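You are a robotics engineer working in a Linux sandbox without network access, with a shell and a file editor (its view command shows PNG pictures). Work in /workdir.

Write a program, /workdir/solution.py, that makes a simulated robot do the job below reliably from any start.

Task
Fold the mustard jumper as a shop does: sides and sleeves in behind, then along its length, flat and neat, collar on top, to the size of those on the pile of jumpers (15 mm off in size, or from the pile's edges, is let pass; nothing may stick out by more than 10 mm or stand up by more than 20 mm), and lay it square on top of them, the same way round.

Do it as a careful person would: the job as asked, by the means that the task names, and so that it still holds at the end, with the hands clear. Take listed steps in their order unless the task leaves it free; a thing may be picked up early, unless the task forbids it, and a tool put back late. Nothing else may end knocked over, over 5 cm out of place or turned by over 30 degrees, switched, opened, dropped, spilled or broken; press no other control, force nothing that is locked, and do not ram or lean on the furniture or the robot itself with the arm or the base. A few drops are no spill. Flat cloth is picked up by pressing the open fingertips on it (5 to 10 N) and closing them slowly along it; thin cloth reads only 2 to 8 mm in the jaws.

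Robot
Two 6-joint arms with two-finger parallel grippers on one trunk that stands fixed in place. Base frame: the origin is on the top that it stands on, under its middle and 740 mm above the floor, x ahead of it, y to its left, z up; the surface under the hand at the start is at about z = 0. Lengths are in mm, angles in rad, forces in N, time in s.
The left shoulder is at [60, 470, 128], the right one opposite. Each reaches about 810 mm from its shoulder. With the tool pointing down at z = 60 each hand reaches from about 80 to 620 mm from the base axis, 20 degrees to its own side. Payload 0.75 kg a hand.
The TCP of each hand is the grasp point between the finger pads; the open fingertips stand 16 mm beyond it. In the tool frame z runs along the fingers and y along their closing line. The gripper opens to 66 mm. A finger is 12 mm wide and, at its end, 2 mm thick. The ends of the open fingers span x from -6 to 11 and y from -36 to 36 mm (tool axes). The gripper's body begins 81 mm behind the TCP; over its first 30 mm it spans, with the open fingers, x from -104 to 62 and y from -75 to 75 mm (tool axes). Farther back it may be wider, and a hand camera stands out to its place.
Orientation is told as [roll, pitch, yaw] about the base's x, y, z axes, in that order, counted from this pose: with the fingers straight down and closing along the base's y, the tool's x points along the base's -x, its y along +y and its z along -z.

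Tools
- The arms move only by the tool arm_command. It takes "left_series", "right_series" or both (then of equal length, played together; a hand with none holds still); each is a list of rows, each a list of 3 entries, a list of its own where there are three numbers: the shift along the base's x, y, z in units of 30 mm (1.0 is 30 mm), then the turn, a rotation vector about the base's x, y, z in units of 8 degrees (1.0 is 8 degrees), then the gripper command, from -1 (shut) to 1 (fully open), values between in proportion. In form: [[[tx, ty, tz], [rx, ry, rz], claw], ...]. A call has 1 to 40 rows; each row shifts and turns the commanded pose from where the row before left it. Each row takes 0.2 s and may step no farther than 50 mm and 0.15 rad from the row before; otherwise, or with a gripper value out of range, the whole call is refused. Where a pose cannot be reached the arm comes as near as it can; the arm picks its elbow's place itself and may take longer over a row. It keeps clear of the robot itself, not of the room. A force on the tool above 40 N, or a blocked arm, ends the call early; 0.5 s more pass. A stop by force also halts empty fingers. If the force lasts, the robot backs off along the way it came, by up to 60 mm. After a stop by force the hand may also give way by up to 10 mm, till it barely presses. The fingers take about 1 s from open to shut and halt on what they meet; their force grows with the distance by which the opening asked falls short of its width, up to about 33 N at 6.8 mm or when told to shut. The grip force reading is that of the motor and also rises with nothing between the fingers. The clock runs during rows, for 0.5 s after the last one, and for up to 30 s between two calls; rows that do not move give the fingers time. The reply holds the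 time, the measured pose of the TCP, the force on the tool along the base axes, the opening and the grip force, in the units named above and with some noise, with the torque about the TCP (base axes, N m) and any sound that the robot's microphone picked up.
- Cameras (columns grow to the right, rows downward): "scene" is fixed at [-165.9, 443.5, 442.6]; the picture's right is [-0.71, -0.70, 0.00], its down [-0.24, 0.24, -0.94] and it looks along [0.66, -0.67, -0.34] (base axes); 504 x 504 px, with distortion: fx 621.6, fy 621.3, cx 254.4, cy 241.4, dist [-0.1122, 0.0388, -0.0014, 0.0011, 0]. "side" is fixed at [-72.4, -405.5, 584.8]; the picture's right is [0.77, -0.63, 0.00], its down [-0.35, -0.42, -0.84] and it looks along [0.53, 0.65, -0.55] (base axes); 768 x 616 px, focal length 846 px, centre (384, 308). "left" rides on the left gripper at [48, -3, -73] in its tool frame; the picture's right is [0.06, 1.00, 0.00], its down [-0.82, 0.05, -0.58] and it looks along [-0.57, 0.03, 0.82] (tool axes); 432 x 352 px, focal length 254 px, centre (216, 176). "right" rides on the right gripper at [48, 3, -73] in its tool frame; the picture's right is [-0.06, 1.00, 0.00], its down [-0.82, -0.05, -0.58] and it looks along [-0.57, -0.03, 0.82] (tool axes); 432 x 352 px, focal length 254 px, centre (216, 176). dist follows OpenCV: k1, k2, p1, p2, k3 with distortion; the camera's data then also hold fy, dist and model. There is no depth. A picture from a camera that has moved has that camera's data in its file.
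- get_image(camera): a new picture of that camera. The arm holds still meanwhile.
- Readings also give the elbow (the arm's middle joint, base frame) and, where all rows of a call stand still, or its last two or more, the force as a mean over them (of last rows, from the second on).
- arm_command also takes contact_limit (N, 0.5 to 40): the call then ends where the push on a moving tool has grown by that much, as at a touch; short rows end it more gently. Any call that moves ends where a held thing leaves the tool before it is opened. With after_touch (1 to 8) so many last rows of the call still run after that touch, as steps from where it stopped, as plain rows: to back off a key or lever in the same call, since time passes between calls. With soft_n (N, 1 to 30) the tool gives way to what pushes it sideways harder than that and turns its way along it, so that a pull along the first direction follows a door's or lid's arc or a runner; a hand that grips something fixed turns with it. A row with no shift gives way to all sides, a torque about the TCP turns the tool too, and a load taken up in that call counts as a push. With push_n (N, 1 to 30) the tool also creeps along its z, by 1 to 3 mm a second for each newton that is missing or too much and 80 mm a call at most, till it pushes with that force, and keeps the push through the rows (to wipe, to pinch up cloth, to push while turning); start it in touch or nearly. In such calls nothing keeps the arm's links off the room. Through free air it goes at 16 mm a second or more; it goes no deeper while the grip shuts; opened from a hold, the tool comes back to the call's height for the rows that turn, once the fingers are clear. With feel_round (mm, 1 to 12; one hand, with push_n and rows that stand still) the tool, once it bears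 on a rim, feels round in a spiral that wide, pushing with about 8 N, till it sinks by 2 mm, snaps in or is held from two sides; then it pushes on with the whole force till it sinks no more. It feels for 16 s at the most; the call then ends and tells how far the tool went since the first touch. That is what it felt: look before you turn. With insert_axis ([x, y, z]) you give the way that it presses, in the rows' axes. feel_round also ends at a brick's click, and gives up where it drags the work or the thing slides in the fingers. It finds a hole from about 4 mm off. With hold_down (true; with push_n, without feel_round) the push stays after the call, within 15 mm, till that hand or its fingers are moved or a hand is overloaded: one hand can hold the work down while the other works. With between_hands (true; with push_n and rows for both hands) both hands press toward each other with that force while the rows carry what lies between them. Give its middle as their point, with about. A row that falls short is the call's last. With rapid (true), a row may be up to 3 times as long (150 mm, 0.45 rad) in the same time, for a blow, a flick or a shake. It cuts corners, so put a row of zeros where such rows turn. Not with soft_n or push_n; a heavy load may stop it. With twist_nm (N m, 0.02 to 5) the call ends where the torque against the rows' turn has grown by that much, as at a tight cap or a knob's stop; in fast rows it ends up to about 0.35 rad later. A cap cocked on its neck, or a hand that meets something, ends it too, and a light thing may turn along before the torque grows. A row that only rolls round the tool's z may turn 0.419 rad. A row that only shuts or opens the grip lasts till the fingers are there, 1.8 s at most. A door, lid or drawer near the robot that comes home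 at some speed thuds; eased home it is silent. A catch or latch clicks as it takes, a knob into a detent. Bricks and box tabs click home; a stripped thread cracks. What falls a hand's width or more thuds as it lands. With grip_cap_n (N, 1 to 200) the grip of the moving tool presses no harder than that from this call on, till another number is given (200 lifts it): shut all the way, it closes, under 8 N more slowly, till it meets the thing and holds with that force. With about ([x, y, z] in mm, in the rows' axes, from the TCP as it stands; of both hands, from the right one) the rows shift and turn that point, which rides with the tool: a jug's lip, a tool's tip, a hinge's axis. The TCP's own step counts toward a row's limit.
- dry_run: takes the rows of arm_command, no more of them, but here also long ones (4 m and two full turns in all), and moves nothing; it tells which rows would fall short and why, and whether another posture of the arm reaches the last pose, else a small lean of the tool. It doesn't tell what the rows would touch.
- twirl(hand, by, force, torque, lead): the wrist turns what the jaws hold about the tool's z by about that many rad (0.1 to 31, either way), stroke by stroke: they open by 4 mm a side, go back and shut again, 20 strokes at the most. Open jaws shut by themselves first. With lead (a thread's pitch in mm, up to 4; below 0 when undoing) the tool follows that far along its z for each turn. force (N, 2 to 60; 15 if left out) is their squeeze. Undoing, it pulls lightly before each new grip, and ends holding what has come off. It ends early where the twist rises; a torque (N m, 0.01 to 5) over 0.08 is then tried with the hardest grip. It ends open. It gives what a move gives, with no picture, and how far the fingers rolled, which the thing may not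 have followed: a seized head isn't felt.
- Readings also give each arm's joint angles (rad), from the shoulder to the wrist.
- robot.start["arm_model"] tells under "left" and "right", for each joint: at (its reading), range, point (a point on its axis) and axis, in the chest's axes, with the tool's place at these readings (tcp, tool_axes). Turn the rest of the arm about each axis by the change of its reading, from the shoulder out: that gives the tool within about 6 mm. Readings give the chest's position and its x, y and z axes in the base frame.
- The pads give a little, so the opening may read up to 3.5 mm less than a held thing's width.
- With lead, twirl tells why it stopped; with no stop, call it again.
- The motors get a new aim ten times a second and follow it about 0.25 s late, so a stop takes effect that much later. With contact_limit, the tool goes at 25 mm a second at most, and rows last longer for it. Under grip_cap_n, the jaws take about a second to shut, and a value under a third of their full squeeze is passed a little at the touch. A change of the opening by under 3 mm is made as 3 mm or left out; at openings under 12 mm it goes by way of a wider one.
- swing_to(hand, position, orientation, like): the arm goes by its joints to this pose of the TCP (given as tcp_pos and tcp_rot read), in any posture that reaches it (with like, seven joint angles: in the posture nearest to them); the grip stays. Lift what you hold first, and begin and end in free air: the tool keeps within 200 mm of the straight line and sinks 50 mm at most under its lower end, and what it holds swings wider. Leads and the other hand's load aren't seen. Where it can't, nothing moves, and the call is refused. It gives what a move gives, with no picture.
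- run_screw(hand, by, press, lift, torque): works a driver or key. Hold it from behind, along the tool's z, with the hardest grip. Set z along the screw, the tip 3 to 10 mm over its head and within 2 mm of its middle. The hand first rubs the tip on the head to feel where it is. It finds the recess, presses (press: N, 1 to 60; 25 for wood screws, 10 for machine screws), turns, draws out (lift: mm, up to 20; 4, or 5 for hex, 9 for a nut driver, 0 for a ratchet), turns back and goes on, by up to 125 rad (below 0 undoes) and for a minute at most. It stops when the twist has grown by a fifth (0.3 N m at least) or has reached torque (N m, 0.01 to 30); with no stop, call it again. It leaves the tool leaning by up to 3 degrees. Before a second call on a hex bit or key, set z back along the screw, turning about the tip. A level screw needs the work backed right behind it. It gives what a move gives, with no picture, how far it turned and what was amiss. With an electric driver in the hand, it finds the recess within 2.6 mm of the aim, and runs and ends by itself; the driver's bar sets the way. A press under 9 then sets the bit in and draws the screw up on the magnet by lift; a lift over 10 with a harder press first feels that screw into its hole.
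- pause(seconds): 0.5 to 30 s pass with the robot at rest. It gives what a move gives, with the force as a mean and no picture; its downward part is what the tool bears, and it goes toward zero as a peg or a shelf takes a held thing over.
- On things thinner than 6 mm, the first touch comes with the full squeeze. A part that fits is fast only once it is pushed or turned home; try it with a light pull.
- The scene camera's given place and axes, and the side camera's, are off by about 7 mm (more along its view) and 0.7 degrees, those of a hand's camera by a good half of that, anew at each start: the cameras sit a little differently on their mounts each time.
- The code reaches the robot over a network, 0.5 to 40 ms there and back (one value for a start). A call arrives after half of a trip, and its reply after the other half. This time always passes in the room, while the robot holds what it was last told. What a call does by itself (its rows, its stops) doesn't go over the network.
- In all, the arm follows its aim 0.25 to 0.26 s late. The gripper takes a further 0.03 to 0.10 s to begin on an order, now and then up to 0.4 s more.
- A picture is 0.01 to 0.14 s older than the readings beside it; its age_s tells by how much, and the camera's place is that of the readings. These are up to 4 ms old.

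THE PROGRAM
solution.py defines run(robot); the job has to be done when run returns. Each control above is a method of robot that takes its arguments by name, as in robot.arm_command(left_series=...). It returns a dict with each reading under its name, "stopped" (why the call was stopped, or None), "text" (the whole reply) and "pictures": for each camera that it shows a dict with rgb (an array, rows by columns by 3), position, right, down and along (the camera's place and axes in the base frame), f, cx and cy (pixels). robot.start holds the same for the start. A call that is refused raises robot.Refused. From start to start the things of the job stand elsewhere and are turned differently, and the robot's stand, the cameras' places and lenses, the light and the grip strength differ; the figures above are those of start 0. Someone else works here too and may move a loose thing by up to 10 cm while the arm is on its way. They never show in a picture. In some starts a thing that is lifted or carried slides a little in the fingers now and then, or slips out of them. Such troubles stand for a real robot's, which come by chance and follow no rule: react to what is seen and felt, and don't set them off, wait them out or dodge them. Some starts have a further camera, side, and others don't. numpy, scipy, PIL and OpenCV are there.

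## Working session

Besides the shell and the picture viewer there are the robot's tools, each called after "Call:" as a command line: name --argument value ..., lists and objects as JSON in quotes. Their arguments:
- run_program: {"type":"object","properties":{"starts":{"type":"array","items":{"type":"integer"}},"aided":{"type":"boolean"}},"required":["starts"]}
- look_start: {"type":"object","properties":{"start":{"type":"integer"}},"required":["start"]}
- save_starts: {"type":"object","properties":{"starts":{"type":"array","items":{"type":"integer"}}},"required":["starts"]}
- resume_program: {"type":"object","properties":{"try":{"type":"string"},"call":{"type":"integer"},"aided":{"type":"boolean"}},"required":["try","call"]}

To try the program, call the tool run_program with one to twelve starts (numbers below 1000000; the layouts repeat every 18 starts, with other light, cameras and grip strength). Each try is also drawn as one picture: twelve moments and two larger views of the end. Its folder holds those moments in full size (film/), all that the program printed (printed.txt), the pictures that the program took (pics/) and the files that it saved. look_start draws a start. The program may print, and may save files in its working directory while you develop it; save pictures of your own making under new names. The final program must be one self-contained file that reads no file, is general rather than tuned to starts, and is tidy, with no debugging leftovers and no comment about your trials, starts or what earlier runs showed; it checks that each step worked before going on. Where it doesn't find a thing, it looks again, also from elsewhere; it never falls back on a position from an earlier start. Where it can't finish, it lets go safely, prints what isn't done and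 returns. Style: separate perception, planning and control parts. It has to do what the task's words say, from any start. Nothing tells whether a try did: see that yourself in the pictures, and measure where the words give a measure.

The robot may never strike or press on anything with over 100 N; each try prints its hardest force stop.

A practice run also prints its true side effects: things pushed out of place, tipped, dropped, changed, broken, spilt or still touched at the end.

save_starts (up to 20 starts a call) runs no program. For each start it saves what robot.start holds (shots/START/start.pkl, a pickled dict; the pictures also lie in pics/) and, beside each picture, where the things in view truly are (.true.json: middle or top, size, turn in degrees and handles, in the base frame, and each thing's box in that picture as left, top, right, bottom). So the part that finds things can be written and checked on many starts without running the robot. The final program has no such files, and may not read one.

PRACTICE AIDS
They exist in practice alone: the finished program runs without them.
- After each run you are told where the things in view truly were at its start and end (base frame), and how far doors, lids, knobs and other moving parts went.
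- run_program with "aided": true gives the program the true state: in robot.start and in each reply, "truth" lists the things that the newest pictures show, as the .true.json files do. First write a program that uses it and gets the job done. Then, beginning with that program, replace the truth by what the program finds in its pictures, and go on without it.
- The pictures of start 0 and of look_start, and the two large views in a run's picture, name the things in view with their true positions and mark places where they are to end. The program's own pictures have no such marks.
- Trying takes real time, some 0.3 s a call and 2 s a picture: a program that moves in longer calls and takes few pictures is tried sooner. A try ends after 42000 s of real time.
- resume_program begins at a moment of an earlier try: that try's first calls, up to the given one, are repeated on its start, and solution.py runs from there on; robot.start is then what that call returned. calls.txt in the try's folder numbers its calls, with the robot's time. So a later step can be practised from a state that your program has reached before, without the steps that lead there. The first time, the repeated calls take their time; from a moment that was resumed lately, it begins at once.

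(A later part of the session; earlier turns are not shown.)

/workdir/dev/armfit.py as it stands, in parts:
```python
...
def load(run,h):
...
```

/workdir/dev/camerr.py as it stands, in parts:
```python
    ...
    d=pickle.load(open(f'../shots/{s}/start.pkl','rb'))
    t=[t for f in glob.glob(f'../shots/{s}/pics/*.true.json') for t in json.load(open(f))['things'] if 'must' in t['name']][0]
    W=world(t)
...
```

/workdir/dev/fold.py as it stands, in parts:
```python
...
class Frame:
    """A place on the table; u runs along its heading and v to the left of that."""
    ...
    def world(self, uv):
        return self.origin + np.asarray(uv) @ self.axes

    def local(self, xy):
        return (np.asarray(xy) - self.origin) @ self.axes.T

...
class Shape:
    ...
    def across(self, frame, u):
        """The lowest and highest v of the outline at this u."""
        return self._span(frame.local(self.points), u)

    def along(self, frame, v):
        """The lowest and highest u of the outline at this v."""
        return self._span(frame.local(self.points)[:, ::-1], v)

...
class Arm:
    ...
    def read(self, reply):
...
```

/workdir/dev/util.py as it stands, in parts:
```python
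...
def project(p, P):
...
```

Call:
resume_program --try "038_start147" --call 275 --aided true

```text
start 147: the program ran to its end; ended at 400 s after 76 calls; force stops 0; side effects: fj pile was pushed out of place; picture: runs/045_start147/film.png
truly, at the start (base frame, mm): mustard jumper middle [367.0, 0.0, 2.0], its own corners (two of the hem, then the upper outer ends) [[468.0, 353.0, 6.0], [468.0, -353.0, 6.0], [225.0, -164.0, 1.0], [225.0, 164.0, 1.0]], the middle of its top edge [184.0, 0.0, 2.0], 100% lying open; folded blue jumper middle [468.0, 532.0, 64.0], turned 91.0 degrees
truly, at the end (base frame, mm): mustard jumper middle [374.0, 163.0, 91.0], its own corners (two of the hem, then the upper outer ends) [[432.0, 165.0, 92.0], [400.0, 110.0, 94.0], [331.0, 252.0, 89.0], [297.0, 166.0, 83.0]], the middle of its top edge [276.0, 204.0, 83.0], 23% lying open; folded blue jumper middle [357.0, 171.0, 64.0], turned 66.0 degrees; folded red jumper middle [355.0, 174.0, 38.0], turned 67.0 degrees; folded green jumper middle [360.0, 167.0, 13.0], turned 65.0 degrees
```

Call:
resume_program --try "038_start147" --call 275 --aided true

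```text
start 147: the program ran to its end; ended at 398 s after 60 calls; force stops 0; side effects: fj pile was pushed out of place; picture: runs/046_start147/film.png
truly, at the start (base frame, mm): mustard jumper middle [367.0, 0.0, 2.0], its own corners (two of the hem, then the upper outer ends) [[468.0, 353.0, 6.0], [468.0, -353.0, 6.0], [225.0, -164.0, 1.0], [225.0, 164.0, 1.0]], the middle of its top edge [184.0, 0.0, 2.0], 100% lying open; folded blue jumper middle [468.0, 532.0, 64.0], turned 91.0 degrees
truly, at the end (base frame, mm): mustard jumper middle [374.0, 162.0, 92.0], its own corners (two of the hem, then the upper outer ends) [[431.0, 165.0, 92.0], [401.0, 109.0, 94.0], [332.0, 253.0, 87.0], [298.0, 165.0, 83.0]], the middle of its top edge [275.0, 202.0, 80.0], 23% lying open; folded blue jumper middle [357.0, 171.0, 64.0], turned 66.0 degrees; folded red jumper middle [355.0, 174.0, 38.0], turned 67.0 degrees; folded green jumper middle [360.0, 167.0, 13.0], turned 65.0 degrees
```

```bash
cd /workdir; grep -hE "MEASURE|VARIANT|SETBACK|Error" runs/04[1-6]_start147/log.txt runs/04?_start147/printed.txt | cut -c1-170; cd dev; python3 sheet.py 046_start147 'w_side,lay_end*,w_scene,m_v' 8 2000
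```

```text
  MEASURE v [-92, 99] [-91, 102] [-91, 100] [-89, 90] [-87, 83] along [-85, 89] [-84, 86] [-88, 79]  T:M neck[272, 194, 81] c[374, 162, 91] top115 b(357,171,-24) r(355,17
VARIANT step=48
  MEASURE v [-91, 99] [-90, 101] [-89, 101] [-85, 92] [-87, 85] along [-93, 84] [-85, 84] [-91, 79]  T:M neck[272, 202, 79] c[374, 165, 92] top119 b(357,171,-24) r(355,17
VARIANT splay=10
  MEASURE v [-95, 99] [-93, 101] [-92, 101] [-89, 90] [-89, 81] along [-98, 82] [-86, 80] [-92, 79]  T:M neck[271, 201, 78] c[371, 164, 92] top116 b(357,171,-24) r(355,17
VARIANT yaw=12
  MEASURE v [-90, 100] [-91, 102] [-90, 101] [-87, 94] [-88, 86] along [-91, 89] [-82, 88] [-86, 82]  T:M neck[277, 199, 82] c[377, 162, 91] top116 b(357,171,-24) r(355,1
VARIANT yaw=-12
  MEASURE v [-93, 102] [-92, 101] [-92, 99] [-89, 93] [-88, 86] along [-94, 85] [-84, 85] [-89, 81]  T:M neck[276, 204, 83] c[374, 163, 91] top117 b(357,171,-24) r(355,17
VARIANT watch=1
  MEASURE v [-93, 102] [-93, 101] [-91, 99] [-89, 92] [-88, 86] along [-95, 84] [-84, 83] [-89, 80]  T:M neck[275, 202, 80] c[374, 162, 92] top117 b(357,171,-24) r(355,17
VARIANT 
```

View /tmp/s.png

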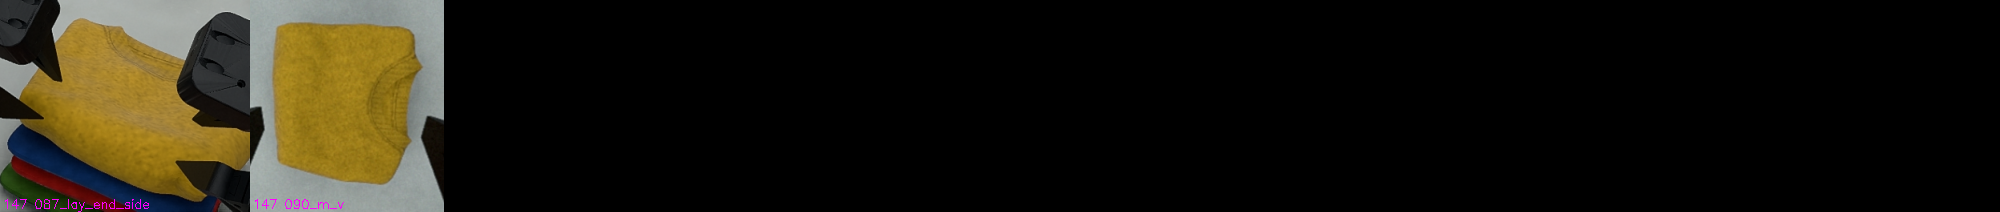

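```bash
cd /workdir/dev; cat > strips.py <<'E'
import sys,glob,pickle,cv2,re,numpy as np,fold as F
from util import project
ims=[]
for name in sys.argv[1].split(','):
    r,s=name.split('_'); run=f'../runs/{r}_start{s}'; step=sys.argv[2]
    J,_=pickle.load(open(run+('/ck_length.pk' if step=='side2' else '/ck_side1.pk' if step=='sleeveR' else '/ck_side2.pk'),'rb')); f=J.frame
    hw=105 if step=='side2' else 190; k=1.9 if step=='side2' else 1.05
    U,V=np.meshgrid(np.arange(270,-20,-1/k),np.arange(hw,-hw,-1/k),indexing='ij'); G=f.world(np.dstack([U,V])); best=None
    for h in F.HANDS:
        p=pickle.load(open(sorted(glob.glob(f'{run}/*_{step}_{h}.pkl'))[-1],'rb'))['pic']; uv=np.nan_to_num(project(p,np.dstack([G,U*0+12])),nan=-9).astype(np.float32)-.5
        im=cv2.remap(p['rgb'],uv[...,0],uv[...,1],cv2.INTER_CUBIC); bad=(im.max(2)<50).mean()
        if best is None or bad<best[0]: best=(bad,im)
    g=cv2.createCLAHE(2.5,(3,3)).apply(best[1][...,0].copy()); im=cv2.cvtColor(g,cv2.COLOR_GRAY2BGR)
    b=re.findall(r'bulges.*?\] \[.*?\] (\[.*?\])',open(run+'/log.txt').read())[0]
    cv2.putText(im,name+b,(4,20),0,.7,(0,0,255),2); ims.append(im)
n=5
while len(ims)%n: ims.append(ims[0]*0)
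cv2.imwrite('/tmp/s.png',np.vstack([np.hstack(ims[i:i+n]) for i in range(0,len(ims),n)]))
E
python3 sheet.py 045_start147 'w_side,lay_end*' 4 1600; cp /tmp/s.png /tmp/s2.png; python3 strips.py 038_147,038_77,038_150,038_151,038_96,035_146,035_161,038_146,038_153,035_157 side2
```

```text
(no output)
```

View /tmp/s.png

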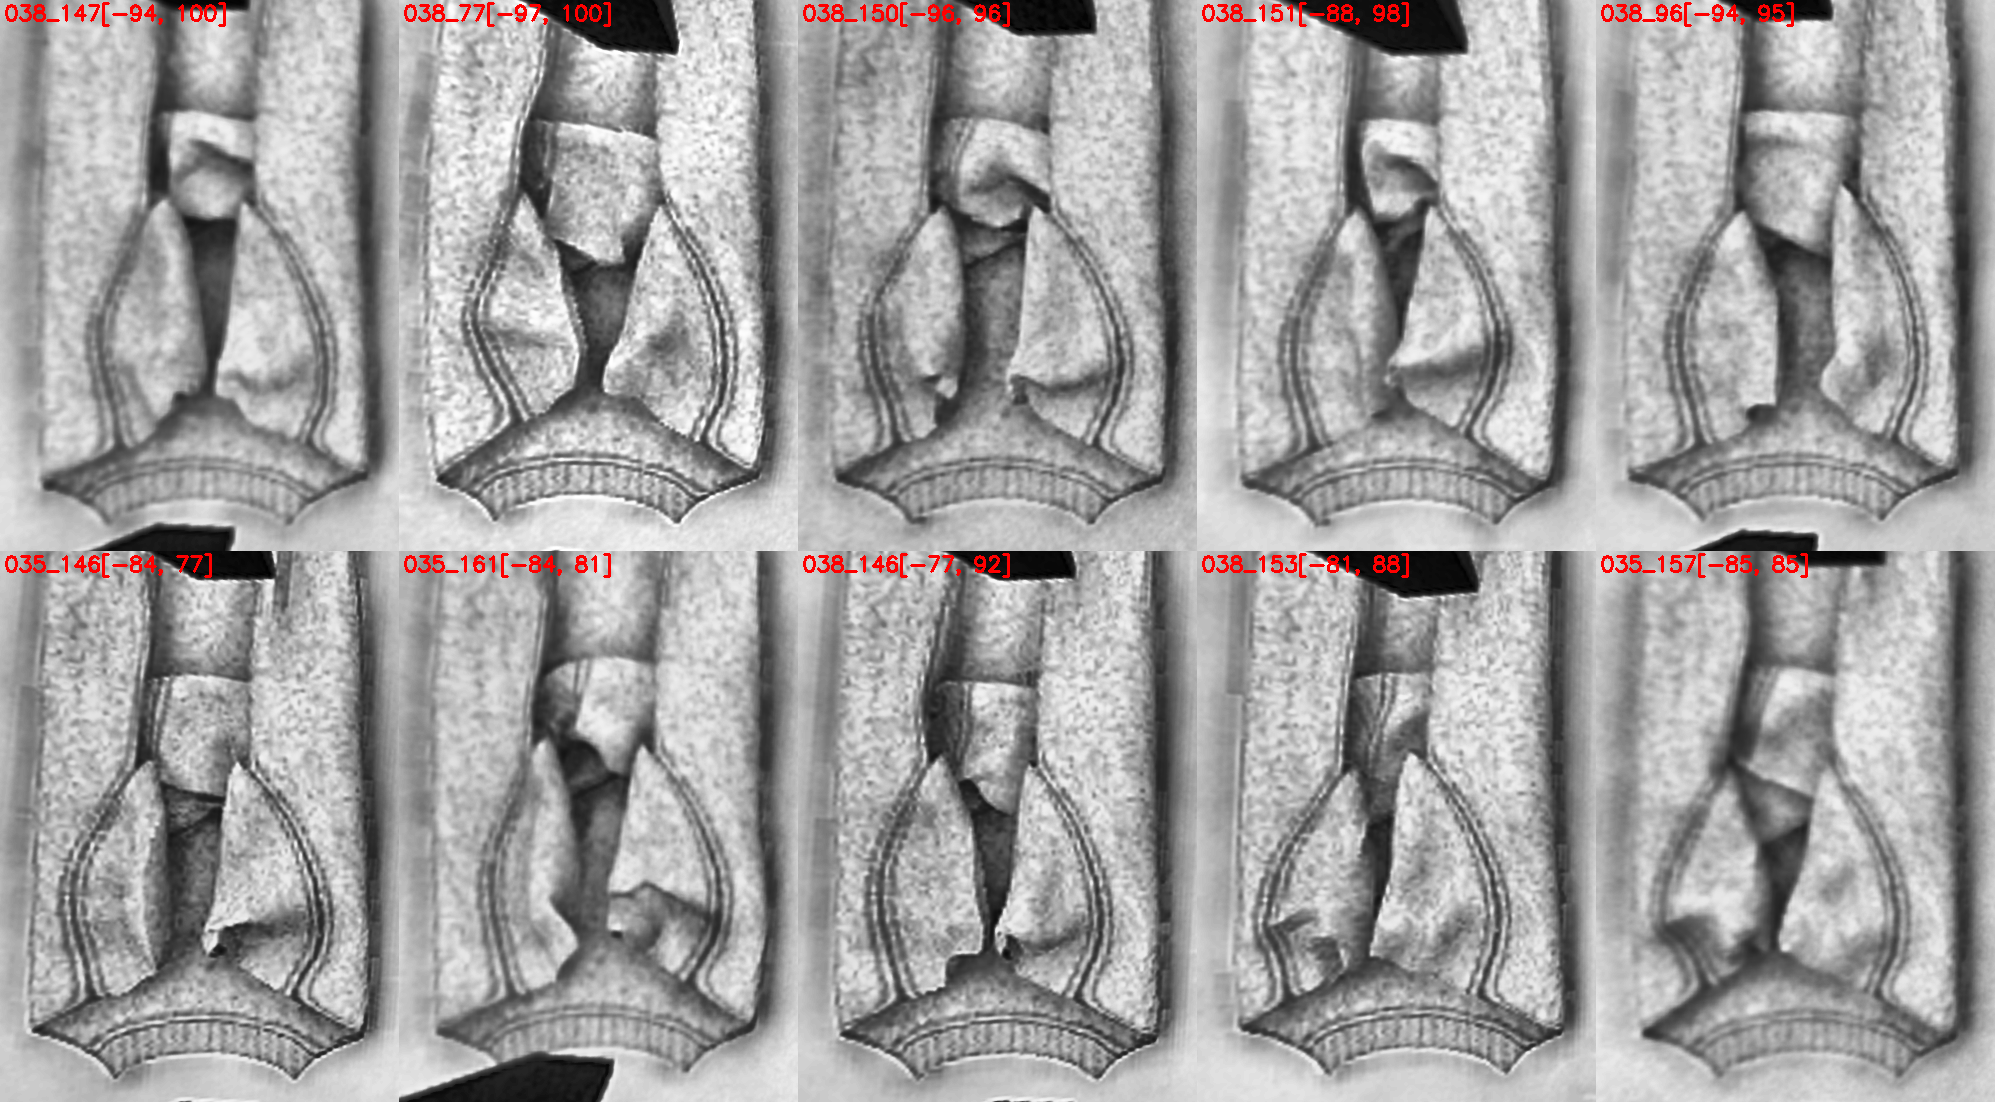

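View /tmp/s2.png

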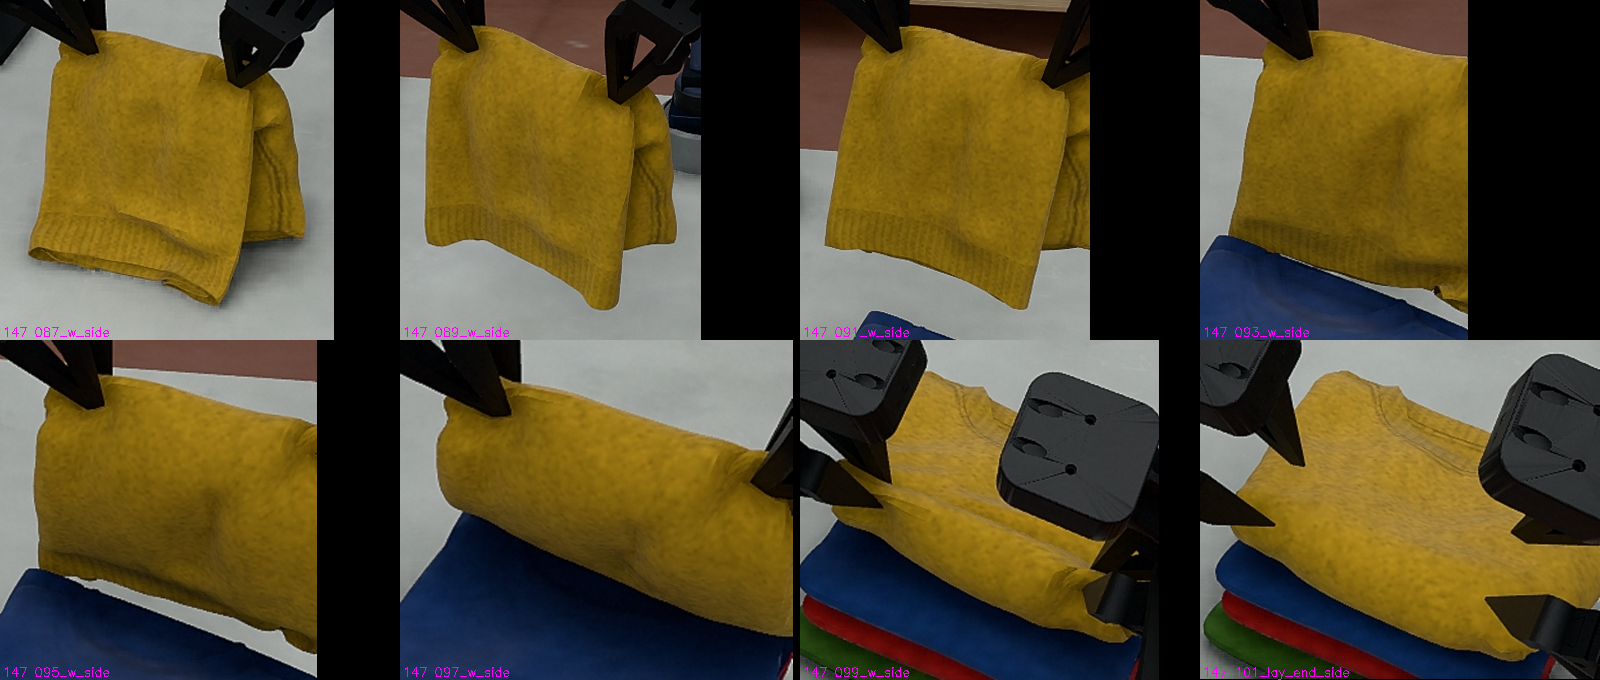

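```bash
cd /workdir/dev; cat > creases.py <<'E'
import sys,glob,re,pickle,numpy as np,fold as F
np.set_printoptions(linewidth=220,suppress=True,precision=1)
num=lambda s:np.array(re.findall(r'-?\d+\.?\d*',s),float)
for r in sys.argv[1:]:
  rows=[]
  for run in sorted(glob.glob(f'../runs/{r}_start*')):
    P={p.split()[0]:p for p in open(run+'/log.txt').read().split('== ')[1:]}
    J,_=pickle.load(open(run+'/ck_side2.pk','rb')); first=-J.open_sides[0]
    a=num(re.findall(r'across(.*?)along',P['side2'])[-2] if len(re.findall('across',P['side2']))>1 else re.findall(r'across(.*?)along',P['side1'])[-1]).reshape(-1,2); c1=np.abs(a[:,(first+1)//2])
    s=num(re.findall(r'across(.*?)along',P['side2'])[-1]).reshape(-1,2); w=s[:,1]-s[:,0]
    rows.append([J.size[1],*c1[[0,1,3,5]],*(w-c1)[[0,1,3,5]],*w[[0,1,3,5]]])
  print(r,np.mean(rows,0),'\n   ',np.std(rows,0))
E
python3 creases.py 035 038
```

```text
035 [169.4  77.1  77.5  75.9  75.1  94.7  95.5  93.4  83.2 171.8 173.  169.3 158.3] 
    [1.1 7.7 5.6 5.1 3.3 9.7 7.8 5.9 4.5 5.2 4.3 3.6 3.3]
038 [165.6  77.8  77.3  73.2  70.7  93.2  94.2  92.2  80.7 171.  171.6 165.4 151.3] 
    [0.8 6.8 5.8 3.2 3.9 6.3 6.1 3.7 4.7 4.2 4.1 3.1 3.3]
```

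```bash
cd /workdir/dev; cat > slabview2.py <<'E'
import glob,json,cv2,numpy as np,fold as F
from util import project
ims=[]
for f in sorted(glob.glob('../shots/*/pics/*.true.json')):
    T=[t for t in json.load(open(f))['things'] if 'folded' in t['name']]
    if len(T)<3: continue
    p=json.load(open(f.replace('.true',''))); im=cv2.imread(f.replace('.true.json','.png')); H,W=im.shape[:2]
    B=np.array([t['box'] for t in T]); x0,y0=B[:,:2].min(0); x1,y1=B[:,2:].max(0)
    if x0<3 or y0<3 or x1>W-3 or y1>H-3: continue
    k=480/(x1-x0+30); M=np.float32([[k,0,-k*(x0-15)+k/2],[0,k,-k*(y0-15)+k/2]]); o=cv2.warpAffine(im,M,(480,400),flags=cv2.INTER_CUBIC); o=(255*(o/255.)**.6).astype(np.uint8)
    t=T[0]; fr=F.Frame(*t['centre'][:2],t['yaw']); c=fr.world(np.array([[1,1],[1,-1],[-1,-1],[-1,1]])*[92,91.5]); uv=[]
    for z in(-13,13):
        q=project(p,np.c_[c,[t['centre'][2]+z]*4]); uv+=list(q); cv2.polylines(o,[np.int32((q-[x0-15,y0-15])*k)],True,(0,255,255),1)
    print(f[9:],t['name'],t['box'],np.r_[np.min(uv,0),np.max(uv,0)].round()); ims.append(o)
ims=ims[:8]
while len(ims)%4: ims.append(ims[0]*0)
cv2.imwrite('/tmp/s.png',np.vstack([np.hstack(ims[i:i+4]) for i in range(0,len(ims),4)]))
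E
python3 slabview2.py; python3 - <<'E'
import glob,re,numpy as np,fold as F
num=lambda s:np.array(re.findall(r'-?\d+\.?\d*',s),float); o=[]
for run in sorted(glob.glob('../runs/03[58]_*')):
    L=open(run+'/log.txt').read().split('== return')[1]
    if L.count('shoved')!=1: continue
    tip=num(re.findall(r'slid \|l (\[.*?\])',L)[-1]); g=F.Frame(*num(re.findall(r' g\((.*?)\)',L)[-1])); o.append(np.r_[g.local(tip[:2]),tip[2]].round())
print(np.array(o).T)
E
```

```text
[[-21.   1. -20.  -9.  -2. -15.  -9. -10.  -2.  -2. -18. -20.  -0.  -9.
  -12.  -3. -11.  -8.  -1.  -8. -13. -24. -12.]
 [-90. -92. -99. -75. -84. -97. -87. -90. -85. -84. -70. -91. -90. -98.
  -73. -85. -97. -84. -92. -84. -94. -91. -73.]
 [  5.   7.   4.   8.  10.   5.   4.   6.   5.   8.   1.   6.   5.   4.
    8.  10.   6.   5.   5.   5.   5.   3.   9.]]Traceback (most recent call last):
  File "/workdir/dev/slabview2.py", line 8, in <module>
    B=np.array([t['box'] for t in T]); x0,y0=B[:,:2].min(0); x1,y1=B[:,2:].max(0)
                ~^^^^^^^
KeyError: 'box'
```

View /tmp/s.png

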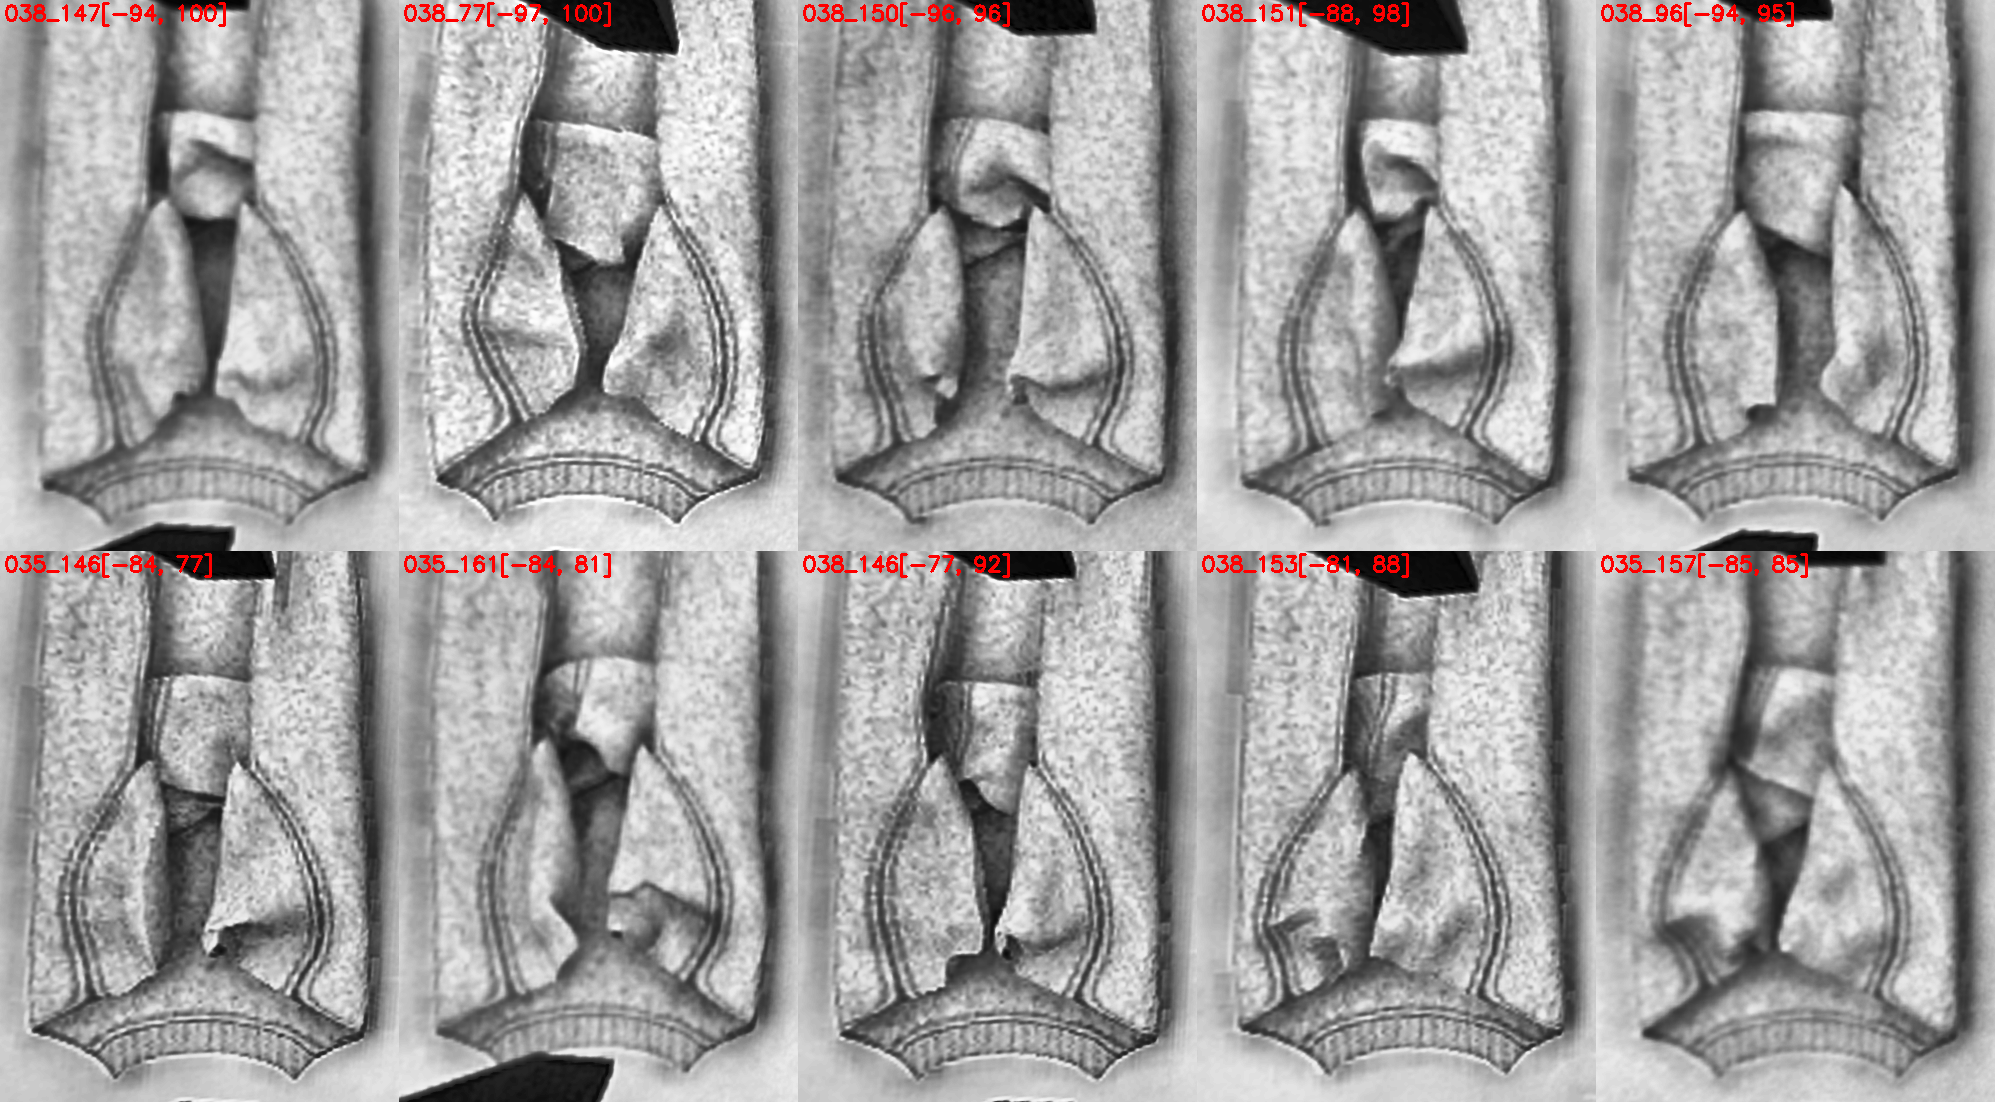

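```bash
cd /workdir/dev; rm /tmp/s.png; sed -i "s/if 'folded' in t\['name'\]\]/if 'folded' in t['name'] and 'box' in t]/; s/ims=ims\[:8\]/ims=ims[:4]/" slabview2.py; python3 slabview2.py
```

```text
10/pics/000_side.true.json folded blue jumper [132, 136, 283, 228] [122. 133. 287. 241.]
12/pics/000_scene.true.json folded blue jumper [104, 203, 229, 248] [ 96. 198. 233. 251.]
13/pics/000_side.true.json folded blue jumper [8, 217, 201, 302] [  2. 201. 213. 300.]
6/pics/000_side.true.json folded blue jumper [588, 210, 738, 305] [581. 195. 745. 312.]
```

View /tmp/s.png

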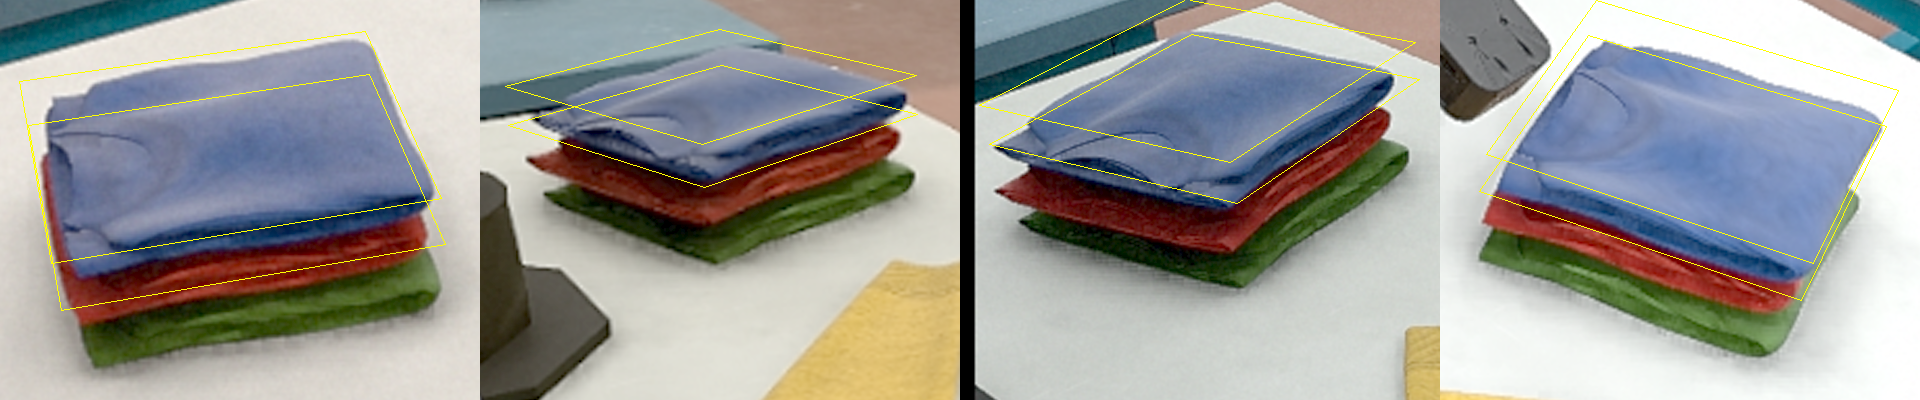

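```bash
cd /workdir/dev; cat > lengths.py <<'E'
import sys,glob,re,pickle,subprocess,numpy as np,fold as F
np.set_printoptions(linewidth=220,suppress=True,precision=1)
rows=[]; num=lambda s:np.array(re.findall(r'-?\d+\.?\d*',s),float)
for r in sys.argv[1:]:
  sc={l.split()[0]:num(l.split('median')[1]) for l in subprocess.run(['python3','score.py',r,'1'],capture_output=True,text=True).stdout.split('\n') if 'median' in l}
  for run in sorted(glob.glob(f'../runs/{r}_start*')):
    n=run.split('start')[-1]; P={p.split()[0]:p for p in open(run+'/log.txt').read().split('== ')[1:]}; s=sc[n]
    h=np.array([num(x) for x in re.findall(r'\|[lr] (\[.*?g[\d.]+)',''.join(re.findall(r'(?:hold|level).*\n',P['lay'])))])[-6:]
    pk=num(re.findall(r'packet (.*?) h',P['lay'])[-1]); f=F.Frame(*pk[:3]); t=re.findall(r'top \((.*?)\) \S+ h(\d+)',P['lay'])[-1]; pl=F.Frame(*num(t[0]))
    al=num(re.findall(r'along(.*)',P['lay'])[-1]).reshape(-1,2); fold=al[[3,1],0]
    far=np.mean([float(x) for x in re.findall(r'far (\S+) of',P['lay'])[-2:]])
    depth=(f.local(h[:2,:2])[:,0]-fold).mean(); end=pl.local(h[4:,:2])[:,0].mean()
    neck=num(re.findall(r'packet.*neck(\[.*?\])',P['lay'])[-1]); hem=al[[1,3],1].mean()-f.local(neck[:2])[0]
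    rows.append([int(r),int(n),s[1],s[4],s[4]+s[5],s[1]-end,end,far,depth,h[:2,2].mean(),h[:2,-1].mean(),h[2:4,-1].mean(),h[4:,2].mean(),int(t[1]),pk[3],hem,int(re.findall(r'\] top(\d+)',P['turn'])[-1]),pl.heading])
R=np.array(rows); names='run start far near len over end faredge depth zpick g0 g1 zend h plen hem t3 head'.split()
print(names); print(R.mean(0)); print(R.std(0))
for k in(2,3,4,5): print(names[k],{n:float(round(np.corrcoef(R[:,k],R[:,i])[0,1],2)) for i,n in enumerate(names)})
E
python3 lengths.py 035 038
```

```text
['run', 'start', 'far', 'near', 'len', 'over', 'end', 'faredge', 'depth', 'zpick', 'g0', 'g1', 'zend', 'h', 'plen', 'hem', 't3', 'head']
[ 36.5 141.8  90.2  93.8 186.7  33.4  56.8  84.4  17.   14.    9.8   8.8 105.2  68.  178.9  28.7  47.3 -17.9]
[ 1.5 22.   5.3  5.3  5.7  4.1  1.9  1.9  1.5  0.9  1.   1.   1.6  1.5  5.9 15.   4.4  5. ]
far {'run': -0.23, 'start': 0.4, 'far': 1.0, 'near': -0.51, 'len': 0.44, 'over': 0.94, 'end': 0.7, 'faredge': 0.62, 'depth': 0.17, 'zpick': -0.52, 'g0': 0.43, 'g1': 0.46, 'zend': 0.25, 'h': 0.25, 'plen': -0.04, 'hem': 0.08, 't3': 0.09, 'head': 0.25}
near {'run': -0.25, 'start': -0.13, 'far': -0.51, 'near': 1.0, 'len': 0.5, 'over': -0.45, 'end': -0.44, 'faredge': -0.39, 'depth': -0.01, 'zpick': 0.23, 'g0': -0.38, 'g1': -0.34, 'zend': -0.49, 'h': -0.68, 'plen': -0.61, 'hem': -0.66, 't3': -0.51, 'head': -0.17}
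len {'run': -0.44, 'start': 0.2, 'far': 0.44, 'near': 0.5, 'len': 1.0, 'over': 0.44, 'end': 0.24, 'faredge': 0.15, 'depth': 0.23, 'zpick': -0.21, 'g0': -0.03, 'g1': 0.06, 'zend': -0.33, 'h': -0.48, 'plen': -0.57, 'hem': -0.5, 't3': -0.32, 'head': 0.02}
over {'run': -0.12, 'start': 0.38, 'far': 0.94, 'near': -0.45, 'len': 0.44, 'over': 1.0, 'end': 0.43, 'faredge': 0.41, 'depth': 0.23, 'zpick': -0.49, 'g0': 0.47, 'g1': 0.46, 'zend': 0.12, 'h': 0.12, 'plen': 0.0, 'hem': 0.1, 't3': 0.06, 'head': 0.19}
```

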